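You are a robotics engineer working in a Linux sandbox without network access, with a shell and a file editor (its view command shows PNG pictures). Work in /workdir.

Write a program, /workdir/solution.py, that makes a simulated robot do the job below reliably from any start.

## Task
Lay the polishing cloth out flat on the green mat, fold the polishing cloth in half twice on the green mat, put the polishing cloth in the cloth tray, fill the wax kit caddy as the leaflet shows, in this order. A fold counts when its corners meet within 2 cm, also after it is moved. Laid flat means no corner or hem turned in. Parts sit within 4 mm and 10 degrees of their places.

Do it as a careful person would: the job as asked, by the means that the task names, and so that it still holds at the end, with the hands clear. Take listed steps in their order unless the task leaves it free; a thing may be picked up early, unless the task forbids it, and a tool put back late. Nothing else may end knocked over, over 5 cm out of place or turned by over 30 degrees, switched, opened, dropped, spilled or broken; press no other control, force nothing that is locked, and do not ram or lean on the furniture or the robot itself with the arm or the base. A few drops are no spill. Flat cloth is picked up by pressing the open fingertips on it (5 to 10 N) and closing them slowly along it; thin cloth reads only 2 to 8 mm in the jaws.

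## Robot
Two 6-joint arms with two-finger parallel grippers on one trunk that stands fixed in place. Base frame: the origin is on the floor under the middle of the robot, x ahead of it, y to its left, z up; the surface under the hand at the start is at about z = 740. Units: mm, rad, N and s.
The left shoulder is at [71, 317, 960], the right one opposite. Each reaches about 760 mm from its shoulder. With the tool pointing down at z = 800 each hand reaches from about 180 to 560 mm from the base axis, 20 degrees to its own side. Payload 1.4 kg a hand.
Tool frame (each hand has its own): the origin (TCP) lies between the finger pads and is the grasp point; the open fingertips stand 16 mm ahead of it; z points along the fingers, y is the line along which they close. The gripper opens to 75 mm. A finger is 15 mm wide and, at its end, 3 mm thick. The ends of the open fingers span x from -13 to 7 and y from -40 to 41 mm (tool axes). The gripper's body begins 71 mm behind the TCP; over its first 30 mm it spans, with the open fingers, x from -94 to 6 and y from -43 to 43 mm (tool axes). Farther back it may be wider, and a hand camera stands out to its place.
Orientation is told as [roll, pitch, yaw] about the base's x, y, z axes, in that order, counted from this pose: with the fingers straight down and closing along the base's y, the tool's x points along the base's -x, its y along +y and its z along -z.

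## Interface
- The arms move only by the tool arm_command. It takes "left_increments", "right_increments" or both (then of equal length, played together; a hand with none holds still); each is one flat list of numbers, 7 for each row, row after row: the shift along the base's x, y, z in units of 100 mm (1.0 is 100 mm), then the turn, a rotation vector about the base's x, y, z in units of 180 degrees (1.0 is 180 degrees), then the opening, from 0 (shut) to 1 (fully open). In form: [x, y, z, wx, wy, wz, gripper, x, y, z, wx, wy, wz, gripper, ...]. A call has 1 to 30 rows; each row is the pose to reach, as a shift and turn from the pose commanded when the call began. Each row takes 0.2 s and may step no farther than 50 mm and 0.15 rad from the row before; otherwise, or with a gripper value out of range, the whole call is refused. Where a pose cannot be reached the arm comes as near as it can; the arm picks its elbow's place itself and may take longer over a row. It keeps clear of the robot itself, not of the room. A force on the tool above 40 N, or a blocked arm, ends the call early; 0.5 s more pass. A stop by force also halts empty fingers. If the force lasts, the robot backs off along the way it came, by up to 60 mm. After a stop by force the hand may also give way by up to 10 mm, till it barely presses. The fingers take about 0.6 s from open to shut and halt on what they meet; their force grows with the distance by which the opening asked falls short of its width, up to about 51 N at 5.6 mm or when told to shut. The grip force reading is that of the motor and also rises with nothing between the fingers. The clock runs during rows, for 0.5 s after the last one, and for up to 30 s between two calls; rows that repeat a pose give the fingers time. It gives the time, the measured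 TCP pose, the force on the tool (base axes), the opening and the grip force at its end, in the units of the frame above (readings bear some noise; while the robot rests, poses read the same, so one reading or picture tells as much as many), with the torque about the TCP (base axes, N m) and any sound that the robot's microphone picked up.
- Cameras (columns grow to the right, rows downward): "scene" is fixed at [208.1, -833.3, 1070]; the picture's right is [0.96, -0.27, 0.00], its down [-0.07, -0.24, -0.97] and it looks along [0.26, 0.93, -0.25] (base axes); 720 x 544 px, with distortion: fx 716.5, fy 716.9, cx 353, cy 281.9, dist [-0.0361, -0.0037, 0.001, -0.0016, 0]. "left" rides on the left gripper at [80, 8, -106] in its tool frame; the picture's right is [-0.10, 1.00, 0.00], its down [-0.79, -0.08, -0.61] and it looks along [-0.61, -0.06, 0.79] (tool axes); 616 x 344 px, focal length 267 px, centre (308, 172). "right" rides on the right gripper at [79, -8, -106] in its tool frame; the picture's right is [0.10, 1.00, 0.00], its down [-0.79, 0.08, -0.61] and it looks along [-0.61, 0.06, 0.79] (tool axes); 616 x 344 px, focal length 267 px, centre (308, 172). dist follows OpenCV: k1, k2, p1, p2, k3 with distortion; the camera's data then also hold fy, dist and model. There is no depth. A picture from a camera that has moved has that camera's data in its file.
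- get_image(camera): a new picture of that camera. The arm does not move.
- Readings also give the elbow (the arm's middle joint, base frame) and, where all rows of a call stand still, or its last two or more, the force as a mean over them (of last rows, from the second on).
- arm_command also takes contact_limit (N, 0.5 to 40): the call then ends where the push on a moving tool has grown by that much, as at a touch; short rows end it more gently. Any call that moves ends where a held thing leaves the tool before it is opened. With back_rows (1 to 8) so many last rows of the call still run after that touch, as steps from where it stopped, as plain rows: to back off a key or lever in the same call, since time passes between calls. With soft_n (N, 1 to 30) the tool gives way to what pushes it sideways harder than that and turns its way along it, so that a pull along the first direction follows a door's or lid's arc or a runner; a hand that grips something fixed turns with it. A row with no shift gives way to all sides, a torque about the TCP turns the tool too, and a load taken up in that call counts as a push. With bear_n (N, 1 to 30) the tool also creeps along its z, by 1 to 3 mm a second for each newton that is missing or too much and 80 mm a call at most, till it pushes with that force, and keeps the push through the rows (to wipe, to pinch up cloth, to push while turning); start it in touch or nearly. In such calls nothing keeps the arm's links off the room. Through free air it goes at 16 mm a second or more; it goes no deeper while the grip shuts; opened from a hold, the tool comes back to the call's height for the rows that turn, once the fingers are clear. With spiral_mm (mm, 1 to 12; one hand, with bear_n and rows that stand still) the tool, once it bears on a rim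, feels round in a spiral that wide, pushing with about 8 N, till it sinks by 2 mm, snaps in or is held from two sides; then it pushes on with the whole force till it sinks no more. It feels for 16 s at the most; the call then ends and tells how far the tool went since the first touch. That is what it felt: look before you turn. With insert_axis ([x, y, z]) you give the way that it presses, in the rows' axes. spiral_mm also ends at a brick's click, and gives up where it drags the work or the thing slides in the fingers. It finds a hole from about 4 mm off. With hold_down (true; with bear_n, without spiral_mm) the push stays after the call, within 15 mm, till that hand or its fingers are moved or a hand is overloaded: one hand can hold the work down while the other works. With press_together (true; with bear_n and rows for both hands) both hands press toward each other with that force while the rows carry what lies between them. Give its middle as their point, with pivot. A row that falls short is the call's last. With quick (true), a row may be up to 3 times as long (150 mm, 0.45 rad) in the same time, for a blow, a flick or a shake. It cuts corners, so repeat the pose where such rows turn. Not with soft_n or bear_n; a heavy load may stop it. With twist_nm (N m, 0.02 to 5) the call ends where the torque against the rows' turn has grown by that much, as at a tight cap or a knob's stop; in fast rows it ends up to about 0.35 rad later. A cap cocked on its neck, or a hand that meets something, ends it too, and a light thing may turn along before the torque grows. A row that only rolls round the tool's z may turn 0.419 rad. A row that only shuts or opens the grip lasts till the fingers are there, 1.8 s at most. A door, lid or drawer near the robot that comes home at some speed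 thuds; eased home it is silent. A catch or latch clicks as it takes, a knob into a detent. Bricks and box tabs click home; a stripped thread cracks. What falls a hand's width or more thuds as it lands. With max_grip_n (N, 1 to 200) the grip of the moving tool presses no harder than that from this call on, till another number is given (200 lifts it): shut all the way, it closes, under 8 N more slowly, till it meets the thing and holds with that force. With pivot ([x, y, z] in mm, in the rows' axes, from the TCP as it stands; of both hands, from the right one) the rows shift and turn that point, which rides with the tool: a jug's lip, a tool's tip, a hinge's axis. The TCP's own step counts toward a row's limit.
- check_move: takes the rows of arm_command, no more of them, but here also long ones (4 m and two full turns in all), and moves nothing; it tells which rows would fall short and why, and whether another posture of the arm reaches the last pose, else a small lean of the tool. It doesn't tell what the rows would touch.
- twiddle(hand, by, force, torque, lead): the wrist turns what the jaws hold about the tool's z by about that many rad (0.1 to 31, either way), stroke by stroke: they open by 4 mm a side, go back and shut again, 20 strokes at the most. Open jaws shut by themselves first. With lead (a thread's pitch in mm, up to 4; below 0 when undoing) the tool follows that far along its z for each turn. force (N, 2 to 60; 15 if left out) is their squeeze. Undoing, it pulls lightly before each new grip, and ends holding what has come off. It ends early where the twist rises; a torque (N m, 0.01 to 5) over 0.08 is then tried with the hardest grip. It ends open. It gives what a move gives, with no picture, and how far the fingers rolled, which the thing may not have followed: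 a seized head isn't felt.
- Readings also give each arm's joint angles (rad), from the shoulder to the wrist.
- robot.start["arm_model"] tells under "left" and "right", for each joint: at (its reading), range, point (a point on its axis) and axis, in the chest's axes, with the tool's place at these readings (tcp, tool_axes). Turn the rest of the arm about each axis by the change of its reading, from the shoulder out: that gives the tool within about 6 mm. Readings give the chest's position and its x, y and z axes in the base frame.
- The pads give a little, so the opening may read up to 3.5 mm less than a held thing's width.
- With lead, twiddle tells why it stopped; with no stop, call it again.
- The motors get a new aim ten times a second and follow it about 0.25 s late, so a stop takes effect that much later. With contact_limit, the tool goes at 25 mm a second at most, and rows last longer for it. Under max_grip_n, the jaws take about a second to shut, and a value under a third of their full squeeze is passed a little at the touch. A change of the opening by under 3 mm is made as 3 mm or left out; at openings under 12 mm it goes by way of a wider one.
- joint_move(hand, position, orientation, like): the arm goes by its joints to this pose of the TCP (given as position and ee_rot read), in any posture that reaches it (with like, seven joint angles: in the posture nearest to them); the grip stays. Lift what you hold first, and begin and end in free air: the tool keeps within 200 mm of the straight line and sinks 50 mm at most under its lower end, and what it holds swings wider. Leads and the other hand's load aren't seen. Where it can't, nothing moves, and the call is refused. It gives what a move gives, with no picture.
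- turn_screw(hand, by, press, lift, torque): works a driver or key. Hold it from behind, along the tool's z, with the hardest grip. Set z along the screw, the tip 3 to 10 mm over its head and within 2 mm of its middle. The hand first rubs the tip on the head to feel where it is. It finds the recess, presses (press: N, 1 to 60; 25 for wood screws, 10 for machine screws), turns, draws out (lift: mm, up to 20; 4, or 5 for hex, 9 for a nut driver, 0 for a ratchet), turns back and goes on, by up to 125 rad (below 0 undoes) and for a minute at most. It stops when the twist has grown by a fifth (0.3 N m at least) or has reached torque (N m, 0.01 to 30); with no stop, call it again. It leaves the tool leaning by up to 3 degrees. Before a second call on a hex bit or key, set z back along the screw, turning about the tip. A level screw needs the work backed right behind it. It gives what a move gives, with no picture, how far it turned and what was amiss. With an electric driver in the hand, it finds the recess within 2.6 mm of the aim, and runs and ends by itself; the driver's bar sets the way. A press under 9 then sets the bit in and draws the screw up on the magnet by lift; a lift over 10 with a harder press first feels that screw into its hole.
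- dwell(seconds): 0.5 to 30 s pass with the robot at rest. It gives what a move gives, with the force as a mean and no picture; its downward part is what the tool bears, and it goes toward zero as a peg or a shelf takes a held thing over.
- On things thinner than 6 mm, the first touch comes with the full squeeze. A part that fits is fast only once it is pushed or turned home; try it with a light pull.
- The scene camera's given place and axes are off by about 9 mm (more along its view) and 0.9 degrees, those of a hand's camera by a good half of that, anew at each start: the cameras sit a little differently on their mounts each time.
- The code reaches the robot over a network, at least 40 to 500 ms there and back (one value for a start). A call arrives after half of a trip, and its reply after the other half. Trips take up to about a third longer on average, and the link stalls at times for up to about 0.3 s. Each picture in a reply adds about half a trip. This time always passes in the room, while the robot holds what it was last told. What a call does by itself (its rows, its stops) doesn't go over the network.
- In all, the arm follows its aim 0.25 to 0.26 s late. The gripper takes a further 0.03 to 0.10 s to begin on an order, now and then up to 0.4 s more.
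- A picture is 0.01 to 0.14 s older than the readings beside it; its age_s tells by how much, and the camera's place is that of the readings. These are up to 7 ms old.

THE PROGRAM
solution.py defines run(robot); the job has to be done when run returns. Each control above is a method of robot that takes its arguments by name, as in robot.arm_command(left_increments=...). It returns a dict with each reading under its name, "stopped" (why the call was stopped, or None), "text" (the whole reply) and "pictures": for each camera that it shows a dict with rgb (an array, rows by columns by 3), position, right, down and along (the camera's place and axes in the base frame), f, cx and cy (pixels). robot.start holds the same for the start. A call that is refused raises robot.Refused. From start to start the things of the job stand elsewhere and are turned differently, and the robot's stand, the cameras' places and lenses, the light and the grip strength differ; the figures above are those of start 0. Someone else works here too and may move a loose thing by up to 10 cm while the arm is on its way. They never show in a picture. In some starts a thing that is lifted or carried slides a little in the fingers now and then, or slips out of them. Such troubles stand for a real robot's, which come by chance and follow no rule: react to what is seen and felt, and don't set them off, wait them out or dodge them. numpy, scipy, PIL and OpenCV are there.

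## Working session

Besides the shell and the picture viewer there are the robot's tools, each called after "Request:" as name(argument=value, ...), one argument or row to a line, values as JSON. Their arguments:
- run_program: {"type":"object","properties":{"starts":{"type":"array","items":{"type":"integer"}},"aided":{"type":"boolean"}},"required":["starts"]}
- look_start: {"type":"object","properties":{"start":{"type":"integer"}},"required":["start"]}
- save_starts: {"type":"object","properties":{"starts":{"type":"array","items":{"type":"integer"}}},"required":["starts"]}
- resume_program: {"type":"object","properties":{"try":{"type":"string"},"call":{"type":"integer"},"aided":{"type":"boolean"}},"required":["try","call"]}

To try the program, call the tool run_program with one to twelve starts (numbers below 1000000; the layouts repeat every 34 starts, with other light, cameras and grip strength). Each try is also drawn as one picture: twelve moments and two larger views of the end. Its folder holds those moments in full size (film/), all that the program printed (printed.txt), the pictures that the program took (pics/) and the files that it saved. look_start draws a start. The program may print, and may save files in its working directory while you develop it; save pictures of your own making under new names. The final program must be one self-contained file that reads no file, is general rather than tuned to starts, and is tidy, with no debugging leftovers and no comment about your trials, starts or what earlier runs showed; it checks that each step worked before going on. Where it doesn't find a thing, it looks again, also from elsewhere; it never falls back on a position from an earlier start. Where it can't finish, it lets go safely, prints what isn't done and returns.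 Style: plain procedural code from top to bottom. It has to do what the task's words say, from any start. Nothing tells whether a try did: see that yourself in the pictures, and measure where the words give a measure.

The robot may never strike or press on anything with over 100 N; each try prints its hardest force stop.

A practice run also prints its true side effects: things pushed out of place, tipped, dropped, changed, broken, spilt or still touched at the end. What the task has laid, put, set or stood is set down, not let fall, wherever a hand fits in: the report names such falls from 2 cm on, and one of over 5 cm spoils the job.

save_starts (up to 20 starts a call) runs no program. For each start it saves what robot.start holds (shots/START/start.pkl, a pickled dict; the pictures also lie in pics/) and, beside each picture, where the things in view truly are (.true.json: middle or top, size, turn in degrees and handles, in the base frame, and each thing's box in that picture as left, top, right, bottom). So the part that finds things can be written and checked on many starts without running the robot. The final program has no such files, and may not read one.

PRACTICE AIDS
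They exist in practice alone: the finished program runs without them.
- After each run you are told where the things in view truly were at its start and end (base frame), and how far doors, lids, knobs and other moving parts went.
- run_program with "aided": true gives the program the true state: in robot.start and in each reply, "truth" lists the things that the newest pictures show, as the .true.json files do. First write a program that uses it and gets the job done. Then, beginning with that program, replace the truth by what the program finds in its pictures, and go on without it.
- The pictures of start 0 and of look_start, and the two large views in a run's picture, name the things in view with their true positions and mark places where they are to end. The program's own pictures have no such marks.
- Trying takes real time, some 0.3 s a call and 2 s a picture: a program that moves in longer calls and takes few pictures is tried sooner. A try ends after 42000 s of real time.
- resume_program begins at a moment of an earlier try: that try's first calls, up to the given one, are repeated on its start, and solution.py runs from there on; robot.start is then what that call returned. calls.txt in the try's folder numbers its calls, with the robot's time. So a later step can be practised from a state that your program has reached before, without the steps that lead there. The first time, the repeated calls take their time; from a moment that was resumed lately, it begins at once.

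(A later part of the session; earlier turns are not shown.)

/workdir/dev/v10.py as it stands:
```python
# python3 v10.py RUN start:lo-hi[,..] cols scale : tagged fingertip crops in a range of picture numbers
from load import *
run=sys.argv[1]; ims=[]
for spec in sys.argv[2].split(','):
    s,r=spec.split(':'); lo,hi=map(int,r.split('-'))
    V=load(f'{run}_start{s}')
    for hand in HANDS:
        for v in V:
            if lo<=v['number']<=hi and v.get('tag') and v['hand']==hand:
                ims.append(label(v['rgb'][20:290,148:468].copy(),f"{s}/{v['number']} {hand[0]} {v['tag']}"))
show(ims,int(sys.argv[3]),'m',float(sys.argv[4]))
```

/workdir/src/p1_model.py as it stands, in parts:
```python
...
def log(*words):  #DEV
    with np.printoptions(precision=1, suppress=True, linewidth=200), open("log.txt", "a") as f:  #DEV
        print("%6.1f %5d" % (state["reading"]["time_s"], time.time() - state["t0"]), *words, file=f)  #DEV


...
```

View /workdir/view/m.png

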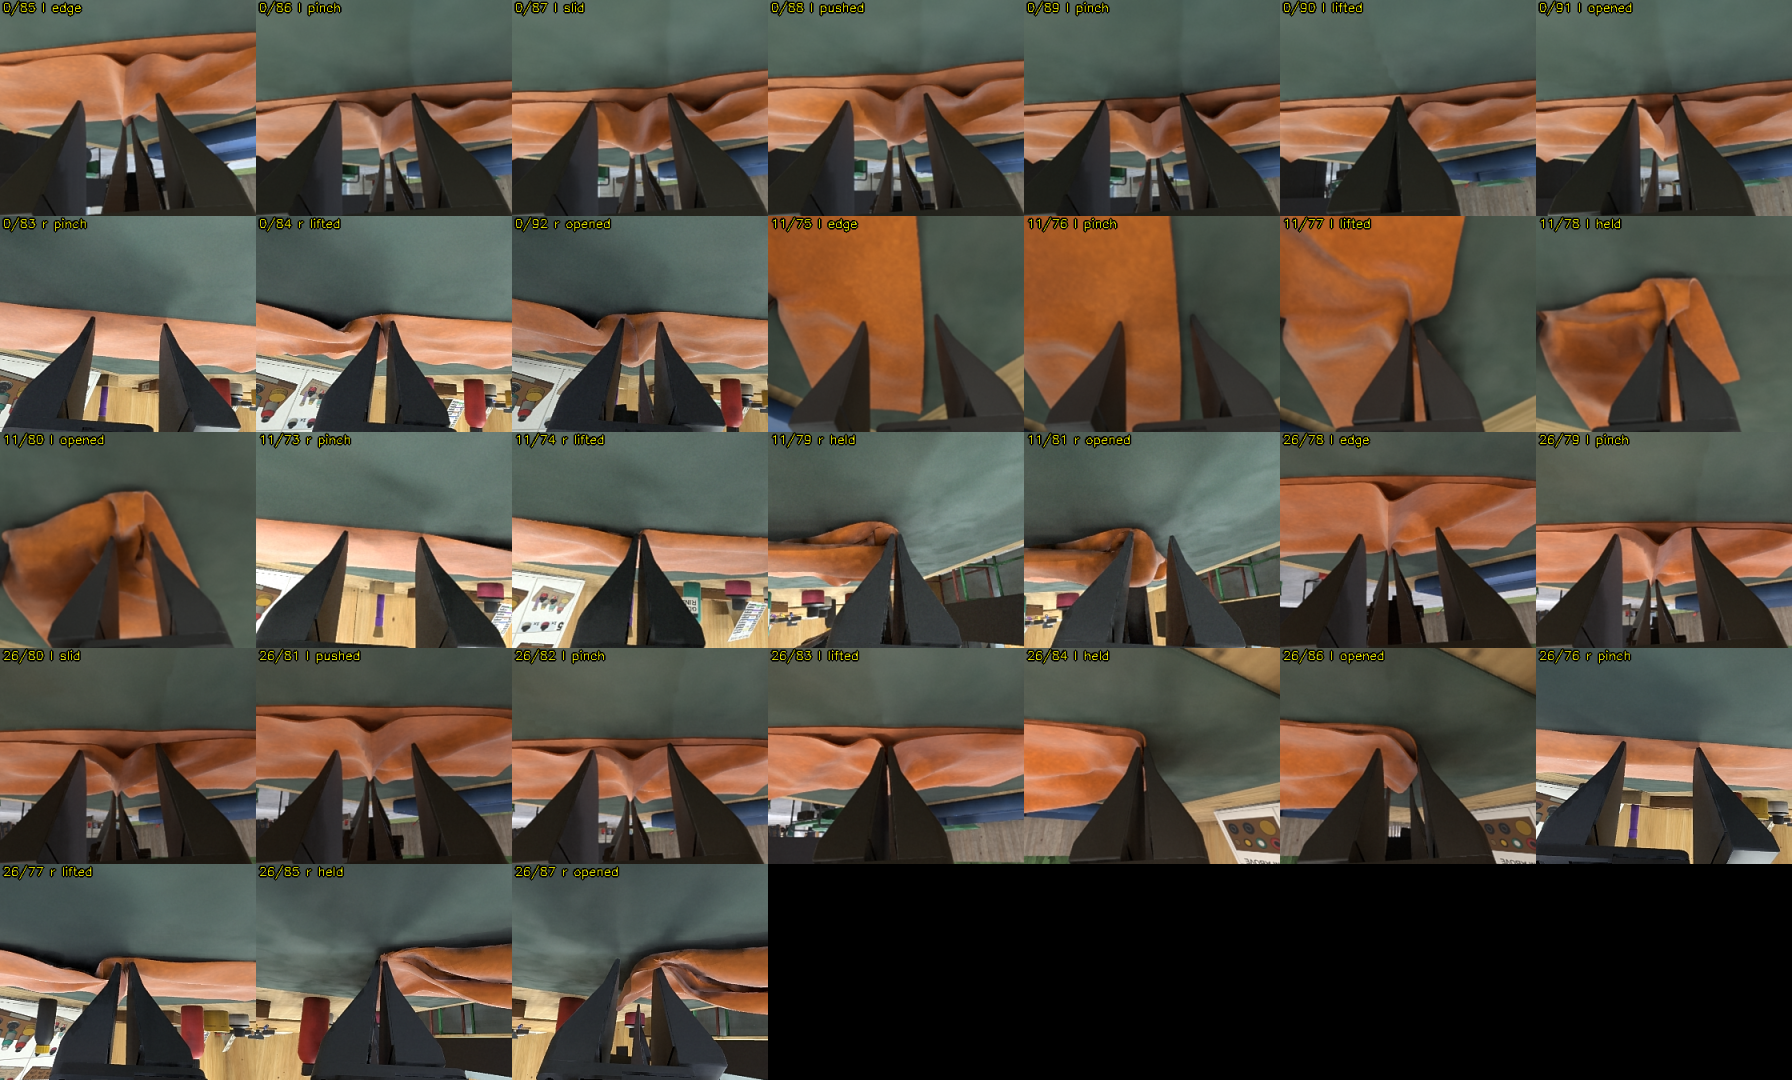

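```bash
cd /workdir/dev; cat > t13.py <<'E'
import re,ast,numpy as np
for s in (0,1,2,4,6,8,9,11,13,17,22,26):
    L=open(f'/workdir/runs/020_start{s}/log.txt').read().replace('np.float64','').splitlines()
    last=None; pend=None
    for l in L:
        if 'TRUTH survey' in l:
            c=np.array(ast.literal_eval(re.search(r'\[\[.*?\]\]',l).group(0)))[:,:2]
            if pend:
                pts,sh,yt,rows=pend; out=''
                for k in range(2):
                    j=np.argmin(np.linalg.norm(last-pts[k],axis=1))
                    out+=' | in %s want %s got %s yaw,tilt %s'%((pts[k]-last[j]).round().astype(int),sh[k].round().astype(int),c[j]-last[j],yt[k])
                print(s,out,rows); pend=None
            last=c
        elif 'ACT brush' in l:
            a=[np.array(ast.literal_eval(x)) for x in re.findall(r'array\((\[.*?\])\)',l)]
            pend=(a[:2],a[2:],ast.literal_eval(l[l.rindex('[('):]),[])
        elif pend and 'TEXT' in l: pend[3].append('T')
E
python3 t13.py; grep -A12 "ACT stow" ../runs/020_start11/log.txt | grep -E "PINCH|TRUTH" | cut -c1-200;  grep -E "TRUTH (taken|lifted|held|end)" ../runs/020_start11/log.txt | tail -4 | cut -c1-200
```

```text
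0  | in [-11 -12] want [30  5] got [29  1] yaw,tilt (0, 16) | in [-12  10] want [30 -7] got [34 -1] yaw,tilt (14, 20) []
1  | in [-71 -14] want [53  6] got [ 5 -2] yaw,tilt (-14, 40) | in [-68  15] want [53 -6] got [-1 -1] yaw,tilt (-14, 20) []
1  | in [-72 -10] want [52  5] got [ 9 -2] yaw,tilt (-14, 40) | in [-75  20] want [52 -7] got [0 1] yaw,tilt (0, 20) []
1  | in [-72  -4] want [53  0] got [ 6 -3] yaw,tilt (-14, 40) | in [-66  23] want [ 52 -12] got [1 2] yaw,tilt (-14, 16) []
2  | in [-4 -4] want [39  6] got [9 4] yaw,tilt (-90, 0) | in [-13  11] want [39 -6] got [30  1] yaw,tilt (90, 12) []
4  | in [ -7 -11] want [44  8] got [-6  6] yaw,tilt (-135, -20) | in [-15  14] want [45 -4] got [0 2] yaw,tilt (90, 0) []
4  | in [ -8 -10] want [43  8] got [25  4] yaw,tilt (-135, -32) | in [-13  13] want [43 -4] got [30  9] yaw,tilt (90, 0) []
4  | in [-12  -9] want [46  2] got [0 0] yaw,tilt (30, 36) | in [-11  14] want [ 44 -10] got [0 0] yaw,tilt (60, 0) []
6  | in [-3 -4] want [30  4] got [13 -3] yaw,tilt (0, 24) | in [-11  12] want [30 -8] got [42 -3] yaw,tilt (90, 0) ['T']
8  | in [-73  -3] want [58 -6] got [ 6 -5] yaw,tilt (-14, 36) | in [-65  23] want [ 56 -17] got [8 2] yaw,tilt (90, 0) []
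8  | in [-72   2] want [55 -5] got [12 -8] yaw,tilt (-14, 36) | in [-67  20] want [ 52 -17] got [0 0] yaw,tilt (90, 0) []
9  | in [ 14 -12] want [-53   7] got [-47   8] yaw,tilt (-60, -8) | in [ 24 -18] want [-53  -5] got [-43  15] yaw,tilt (45, 0) []
9  | in [-14 -11] want [54  8] got [2 2] yaw,tilt (-30, 40) | in [-10  14] want [53 -4] got [58  2] yaw,tilt (105, 4) []
11  | in [-12 -12] want [49  8] got [52  4] yaw,tilt (-75, -20) | in [-13   9] want [50 -4] got [55  2] yaw,tilt (30, 20) []
13  | in [-12  -7] want [40 24] got [  4 -16] yaw,tilt (90, 0) | in [-12  13] want [39 12] got [-30 -13] yaw,tilt (74, 16) []
13  | in [ 12 -15] want [-36  46] got [-10  12] yaw,tilt (-60, 0) | in [ -4 -24] want [-38  35] got [-18  27] yaw,tilt (14, -32) ['T']
13  | in [ 15 -11] want [-46  10] got [-33   4] yaw,tilt (74, 0) | in [  0 -10] want [-46  -2] got [-7  2] yaw,tilt (60, -28) ['T']
17  | in [-12  -8] want [52  3] got [43 -5] yaw,tilt (0, 24) | in [-10  12] want [51 -9] got [ 7 -2] yaw,tilt (119, 4) []
17  | in [ 14 -12] want [-37  14] got [-18   8] yaw,tilt (-75, -12) | in [16 10] want [-39   2] got [-35  10] yaw,tilt (60, 0) []
17  | in [-12  -9] want [54 13] got [45  1] yaw,tilt (0, 24) | in [-10  15] want [52  1] got [20  7] yaw,tilt (105, 4) []
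22  | in [-66 -10] want [49  7] got [ 56 -22] yaw,tilt (45, 4) | in [-70  10] want [49 -5] got [17  9] yaw,tilt (0, 40) []
22  | in [ 14 -15] want [-58   6] got [-69  -7] yaw,tilt (45, 0) | in [14 16] want [-58  -6] got [-52  -1] yaw,tilt (74, 0) []
22  | in [-67 -17] want [23  7] got [ 34 -14] yaw,tilt (14, 0) | in [-69  10] want [24 -5] got [1 2] yaw,tilt (0, 40) []
26  | in [-11 -13] want [28  6] got [31  4] yaw,tilt (-90, 16) | in [-12  12] want [28 -6] got [35 -1] yaw,tilt (14, 12) []
 483.2  2882 PINCHED [('right', 2.3, 0, -65, 0)]
 483.2  2888 TRUTH taken [[67, 69, 1], [80, 71, 1], [55, 87, 3], [-7, 80, 3]] open 0.26 top 42.0 sides [13. 30. 62. 75.] diag [22. 87.]
 488.5  2934 TRUTH lifted [[-21, -57, 1], [-16, -47, 1], [-70, -86, 6], [-76, -110, 1]] open 0.24 top 87.0 sides [11. 67. 25. 76.] diag [57. 87.]
 483.2  2888 TRUTH taken [[67, 69, 1], [80, 71, 1], [55, 87, 3], [-7, 80, 3]] open 0.26 top 42.0 sides [13. 30. 62. 75.] diag [22. 87.]
 488.5  2934 TRUTH lifted [[-21, -57, 1], [-16, -47, 1], [-70, -86, 6], [-76, -110, 1]] open 0.24 top 87.0 sides [11. 67. 25. 76.] diag [57. 87.]
 493.8  2983 TRUTH held [[-16, -246, 2], [-10, -246, 16], [-68, -270, 7], [-75, -294, 2]] open 0.27 top 45.0 sides [15. 63. 25. 76.] diag [57. 82.]
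 502.9  3029 TRUTH end [[-16, -246, 2], [-10, -246, 16], [-67, -270, 7], [-74, -294, 2]] open 0.29 top 36.0 sides [15. 62. 25. 75.] diag [57. 81.]
```

```bash
cd /workdir/dev; cat > t14.py <<'E'
import re,ast,numpy as np
for s in (0,1,2,4,6,8,9,11,13,17,22,26):
    L=open(f'/workdir/runs/020_start{s}/log.txt').read().replace('np.float64','').splitlines()
    idx=[i for i,l in enumerate(L) if 'TRUTH spread' in l]
    for i in idx:
        h=max(j for j in range(i) if 'TRUTH held' in L[j]); sv=min(j for j in range(i,len(L)) if 'TRUTH survey' in L[j])
        C=[np.array(ast.literal_eval(re.search(r'\[\[.*?\]\]',L[j]).group(0))) for j in (h,i,sv)]
        o=np.argsort(C[0][:,0]); near=o[:2][np.argsort(-C[0][o[:2],1])]; far=o[2:][np.argsort(-C[0][o[2:],1])]
        pics=[re.search(r'picture (\d+)',l).group(1) for l in L[h:sv] if 'picture' in l][:6]
        print(s,L[i].split()[0],'near',[c[near].tolist() for c in C],'far x',[c[far,0].tolist() for c in C],pics[0],'T' if any('out of reach' in l for l in L[h:sv]) else '')
        for l in L[h-3:sv]:
            if 'rows to' in l and re.search(r' (8|7|6|5|9|10|11|2[0-9]|1[0-9]) rows',l) and float(l.split()[0])<float(L[i].split()[0])+3.5 and s in (8,9,17): print('      ',l[14:110])
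E
python3 t14.py | cut -c1-230
```

```text
0 369.8 near [[[-84, 169, 1], [-75, -186, 1]], [[-105, 169, 0], [-100, -189, 1]], [[-170, 167, 1], [-173, -191, 1]]] far x [[141, 142], [141, 142], [111, 107]] 56 
1 338.7 near [[[-83, 189, 8], [-88, -164, 1]], [[-108, 189, 0], [-98, -162, 1]], [[-164, 188, 4], [-138, -156, 1]]] far x [[137, 127], [137, 127], [133, 115]] 44 
1 510.1 near [[[-82, 191, 4], [-83, -162, 1]], [[-106, 191, 0], [-90, -157, 3]], [[-168, 192, 5], [-138, -153, 1]]] far x [[138, 130], [138, 130], [127, 83]] 72 
2 325.4 near [[[-67, 164, 2], [-67, -187, 2]], [[-91, 158, 1], [-95, -189, 1]], [[-95, 161, 1], [-116, -190, 1]]] far x [[145, 157], [143, 157], [124, 149]] 57 
4 291.6 near [[[-57, 183, 2], [-75, -152, 0]], [[-85, 186, 1], [-76, -152, 1]], [[-171, 185, 1], [-78, -146, 1]]] far x [[155, 155], [155, 155], [122, 145]] 44 T
4 454.8 near [[[-74, 182, 0], [-70, -158, 0]], [[-75, 182, 0], [-97, -146, 0]], [[-173, 179, 1], [-171, -149, 1]]] far x [[160, 129], [160, 129], [121, 96]] 74 T
6 322.3 near [[[-79, 181, 1], [-71, -170, 1]], [[-106, 179, 1], [-106, -170, 1]], [[-122, 176, 9], [-122, -172, 1]]] far x [[148, 149], [148, 149], [148, 134]] 60 T
8 590.6 near [[[-87, 174, 1], [-77, -162, 1]], [[-97, 168, 1], [-118, -155, 1]], [[-110, 157, 1], [-164, -153, 1]]] far x [[128, 131], [128, 131], [130, 64]] 75 
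        left 7 rows to [421.6  78.  763. ] off [-4.4 -5.1  4.8] F [0.5, -2.3, 3.8] w 2.7  
        right 7 rows to [ 415.2 -269.3  763. ] off [ 7.  11.6  8.1] F [-0.9, 2.1, 4.0] w 2.7  
        left 8 rows to [397.5  78.5 759.5] off [13.4  2.9 12.7] F [5.7, -1.6, 2.2] w 47.3  
        right 8 rows to [ 391.1 -268.8  762. ] off [ 0.   1.4 -0.2] F [4.0, 0.7, -0.5] w 48.5  
        left 7 rows to [351.8  83.4 759.4] off [ 7.2 -0.  12.4] F [8.2, -2.0, 4.4] w 47.1  
        right 7 rows to [ 345.2 -272.   762. ] off [-21.5  -3.4   1.1] F [5.0, 0.0, 1.2] w 48.5  
9 516.6 near [[[-65, 172, 21], [-85, -162, 14]], [[-102, 172, 0], [-97, -160, 10]], [[-132, 149, 4], [-138, -168, 9]]] far x [[154, 119], [153, 119], [147, 119]] 82 
        right 21 rows to [ 364.7 -172.3  763. ] off [4.1 9.8 2.1] F [-4.8, -0.1, 0.8] w 2.2  
        left 21 rows to [364.8 176.5 763. ] off [ 19.4 -15.5  12.4] F [-4.9, -0.7, 4.2] w 7.5  
        right 7 rows to [ 364.7 -172.3  763. ] off [ 3.8 10.2  0.1] F [-3.1, 0.7, 6.3] w 2.2  
        left 7 rows to [364.8 176.5 763. ] off [11.8 -5.9  1.4] F [0.2, -1.4, 0.7] w 0.0  
        right 8 rows to [ 340.5 -172.4  762. ] off [10.3  9.4 -0. ] F [5.6, 1.9, 3.3] w 48.2  
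        left 8 rows to [340.6 176.6 762. ] off [20.5 -6.   2.2] F [5.4, -0.7, 2.9] w 48.0  
        right 7 rows to [ 294.7 -176.4  762. ] off [ 5.6  5.7 -1.5] F [7.4, 1.1, 4.9] w 48.5  
        left 7 rows to [294.7 180.8 762. ] off [-4.1 -1.   0.1] F [4.5, -1.8, 0.1] w 48.5  
9 700.4 near [[[-83, 181, 1], [-86, -173, 3]], [[-121, 179, 0], [-106, -172, 0]], [[-146, 173, 1], [-163, -176, 11]]] far x [[140, 142], [140, 142], [88, 131]] 119 
        right 21 rows to [ 364.2 -168.2  763. ] off [4.2 2.1 5.6] F [-5.4, -1.9, 5.0] w 4.0  
        left 21 rows to [365.  171.2 763. ] off [ 2.3 -2.   9.9] F [-5.3, 2.2, 3.0] w 2.8  
        right 7 rows to [ 364.2 -168.2  763. ] off [3.8 3.6 0.1] F [-1.5, -0.4, 8.0] w 3.0  
        left 7 rows to [365.  171.2 763. ] off [ 2.4 -2.   2.9] F [-0.6, 0.7, 3.2] w 2.8  
        right 8 rows to [ 340.1 -168.3  762. ] off [23.2  5.3  1.2] F [6.6, 0.7, 3.9] w 48.0  
        left 8 rows to [340.8 171.4 762. ] off [ 6.3 -3.2  1.6] F [5.5, -2.3, -0.1] w 47.5  
        right 7 rows to [ 294.2 -172.3  762. ] off [ 4.3  2.4 -0.4] F [7.2, 1.7, 6.6] w 48.0  
        left 7 rows to [294.9 175.6 762. ] off [-12.3   1.6   1.4] F [4.4, -1.4, 2.2] w 47.8  
11 263.8 near [[[-75, 168, 2], [-75, -187, 1]], [[-95, 166, 0], [-95, -185, 1]], [[-169, 169, 1], [-177, -187, 4]]] far x [[147, 151], [147, 151], [84, 118]] 45 
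13 263.4 near [[[-74, 155, 1], [-56, -145, 0]], [[-93, 162, 0], [-64, -148, 1]], [[-139, 161, 1], [-129, -160, 8]]] far x [[143, 140], [143, 140], [143, 107]] 45 T
13 435.3 near [[[-73, 161, 0], [-50, -176, 1]], [[-83, 164, 0], [-59, -174, 1]], [[-130, 155, 1], [-103, -179, 1]]] far x [[148, 150], [148, 150], [149, 136]] 77 T
17 299.4 near [[[-90, 177, 1], [-76, -177, 1]], [[-98, 176, 1], [-114, -177, 1]], [[-113, 175, 1], [-155, -175, 1]]] far x [[131, 137], [131, 137], [134, 84]] 44 
        left 21 rows to [375.2 176.7 763. ] off [-4.  -6.8  3.8] F [-7.8, 1.9, 4.0] w 2.7  
        right 21 rows to [ 377.8 -169.5  763. ] off [-0.5 11.3  8.9] F [-5.4, -2.2, 3.7] w 2.4  
        left 7 rows to [375.2 176.7 763. ] off [-3.7 -7.3  1.5] F [-2.7, -0.2, 6.6] w 2.7  
        right 7 rows to [ 377.8 -169.5  763. ] off [ 2.2 12.3  3.2] F [-0.8, -0.5, 4.9] w 2.4  
        left 8 rows to [351.2 176.5 760.2] off [ 1.9 -9.7 10.9] F [5.7, -3.5, 10.9] w 47.9  
        right 8 rows to [ 353.7 -169.7  762. ] off [ 7.7 10.7  2. ] F [6.5, 0.9, 1.6] w 47.8  
        left 7 rows to [297.9 180.2 760.2] off [ 40.5 -13.1   6.8] F [10.7, -0.9, 13.3] w 48.8  
        right 7 rows to [ 300.5 -174.1  762. ] off [-7.2  8.1  1.4] F [4.7, 1.6, 2.6] w 48.3  
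17 475.8 near [[[-84, 171, 1], [-78, -178, 1]], [[-95, 173, 1], [-109, -175, 0]], [[-113, 163, 1], [-149, -173, 1]]] far x [[134, 141], [134, 141], [136, 76]] 74 
        left 21 rows to [374.8 177.1 763. ] off [ 4.  -7.   2.1] F [-8.2, 3.3, 3.2] w 1.9  
        right 21 rows to [ 377.2 -170.8  763. ] off [-0.4  9.1  9.4] F [-5.8, -1.0, 3.9] w 2.7  
        left 7 rows to [374.8 177.1 763. ] off [ 4.8 -7.3 -0.2] F [0.2, -0.5, 7.1] w 1.9  
        right 7 rows to [ 377.2 -170.8  763. ] off [ 3.  11.3  4.2] F [-0.3, -0.6, 3.7] w 2.7  
        left 8 rows to [350.7 177.  760.2] off [ 6.3 -6.4  9. ] F [4.8, -1.7, 11.9] w 48.1  
        right 8 rows to [ 353.1 -171.   762. ] off [ 4.7 10.9  1.2] F [7.4, 1.2, 0.3] w 47.3  
        left 7 rows to [297.4 180.7 760.2] off [ 49.5 -10.3   4.5] F [12.7, 1.4, 11.9] w 49.0  
        right 7 rows to [ 299.8 -175.5  762. ] off [-10.3   7.    2.1] F [5.5, 2.1, 1.4] w 47.8  
22 277.1 near [[[-99, 170, 5], [-76, -188, 3]], [[-128, 162, 0], [-106, -186, 1]], [[-153, 156, 1], [-170, -195, 1]]] far x [[130, 144], [129, 144], [108, 125]] 45 
22 422.4 near [[[-85, 169, 1], [-79, -182, 1]], [[-112, 166, 1], [-99, -189, 0]], [[-172, 165, 1], [-165, -191, 1]]] far x [[135, 139], [135, 139], [110, 131]] 77 
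26 278.9 near [[[-54, 168, 23], [-92, -163, 1]], [[-87, 182, 14], [-104, -161, 1]], [[-178, 183, 6], [-180, -169, 1]]] far x [[130, 119], [129, 119], [99, 112]] 45 
```

```bash
cd /workdir/dev; python3 v10.py 020 17:44-49,1:44-49,22:46-51,26:47-52,0:55-60 6 0.9
```

```text
(no output)
```

View /workdir/view/m.png

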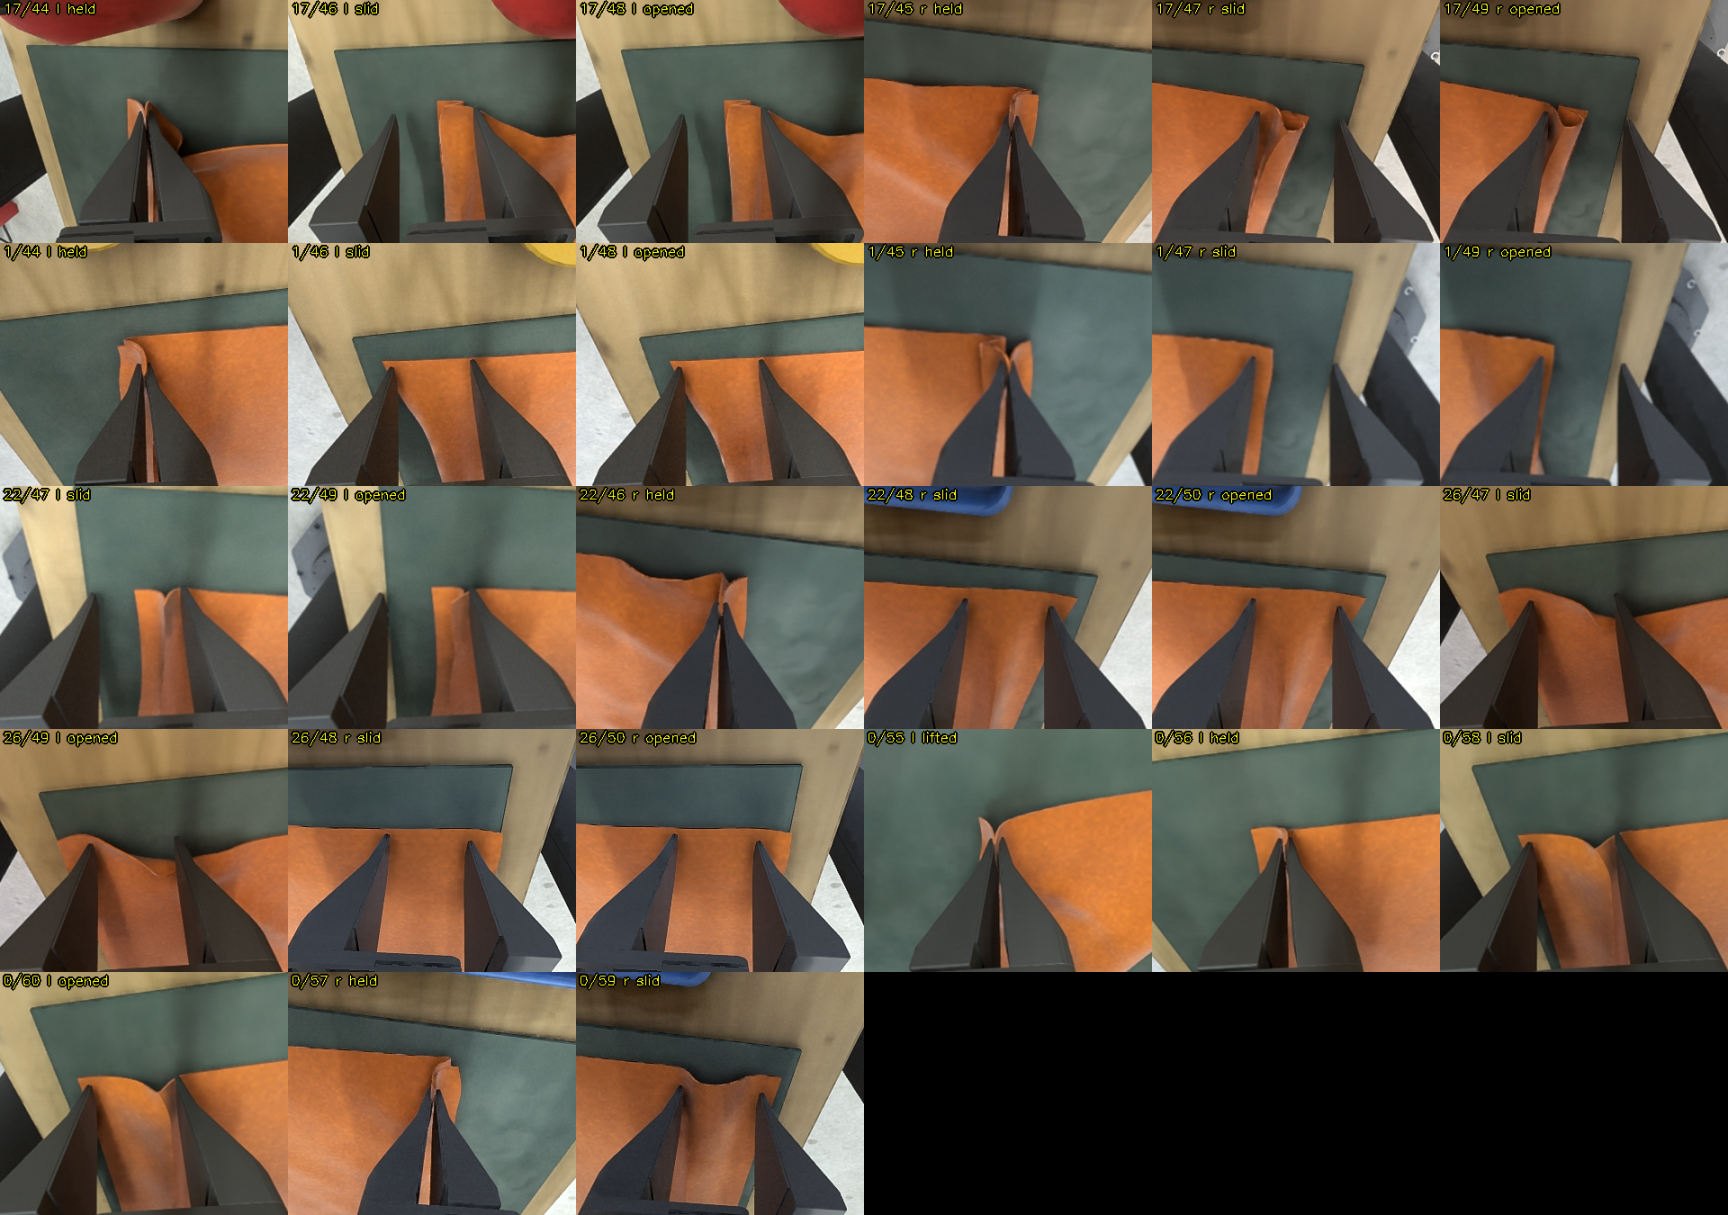

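```bash
cd /workdir; ls; ls src dev; wc -l src/p*.py
```

```text
__pycache__
dev
pics
runs
shots
solution.py
src
start0
view
dev:
build.py
cal1.py
cal2.py
cal3.py
e0.py
e1.py
e10.py
e11.py
e12.py
e13.py
e14.py
e15.py
e16.py
e2.py
e3.py
e4.py
e5.py
e6.py
e7.py
e8.py
e9.py
fake.py
fric.py
g1.py
g2.py
kin.py
kp.py
lg.sh
lib0.py
lib1.py
load.py
mk.sh
mkresume.py
mont.py
old
old_p5_run008.py
src_before_017
sumlog.sh
summary.py
summary2.py
t1.py
t10.py
t11.py
t12.py
t13.py
t14.py
t2.py
t3.py
t4.py
t5.py
t6.py
t7.py
t8.py
t9.py
tips.py
v1.py
v10.py
v11.py
v12.py
v2.py
v3.py
v4.py
v5.py
v6.py
v7.py
v8.py
v9.py

src:
p1_model.py
p2_motion.py
p3_sight.py
p4_cloth_sight.py
p5_cloth.py
p6_fold.py
x_dev.py
x_layouts.py
x_resume.py
  254 src/p1_model.py
  365 src/p2_motion.py
  345 src/p3_sight.py
  126 src/p4_cloth_sight.py
  427 src/p5_cloth.py
  213 src/p6_fold.py
 1730 total
```

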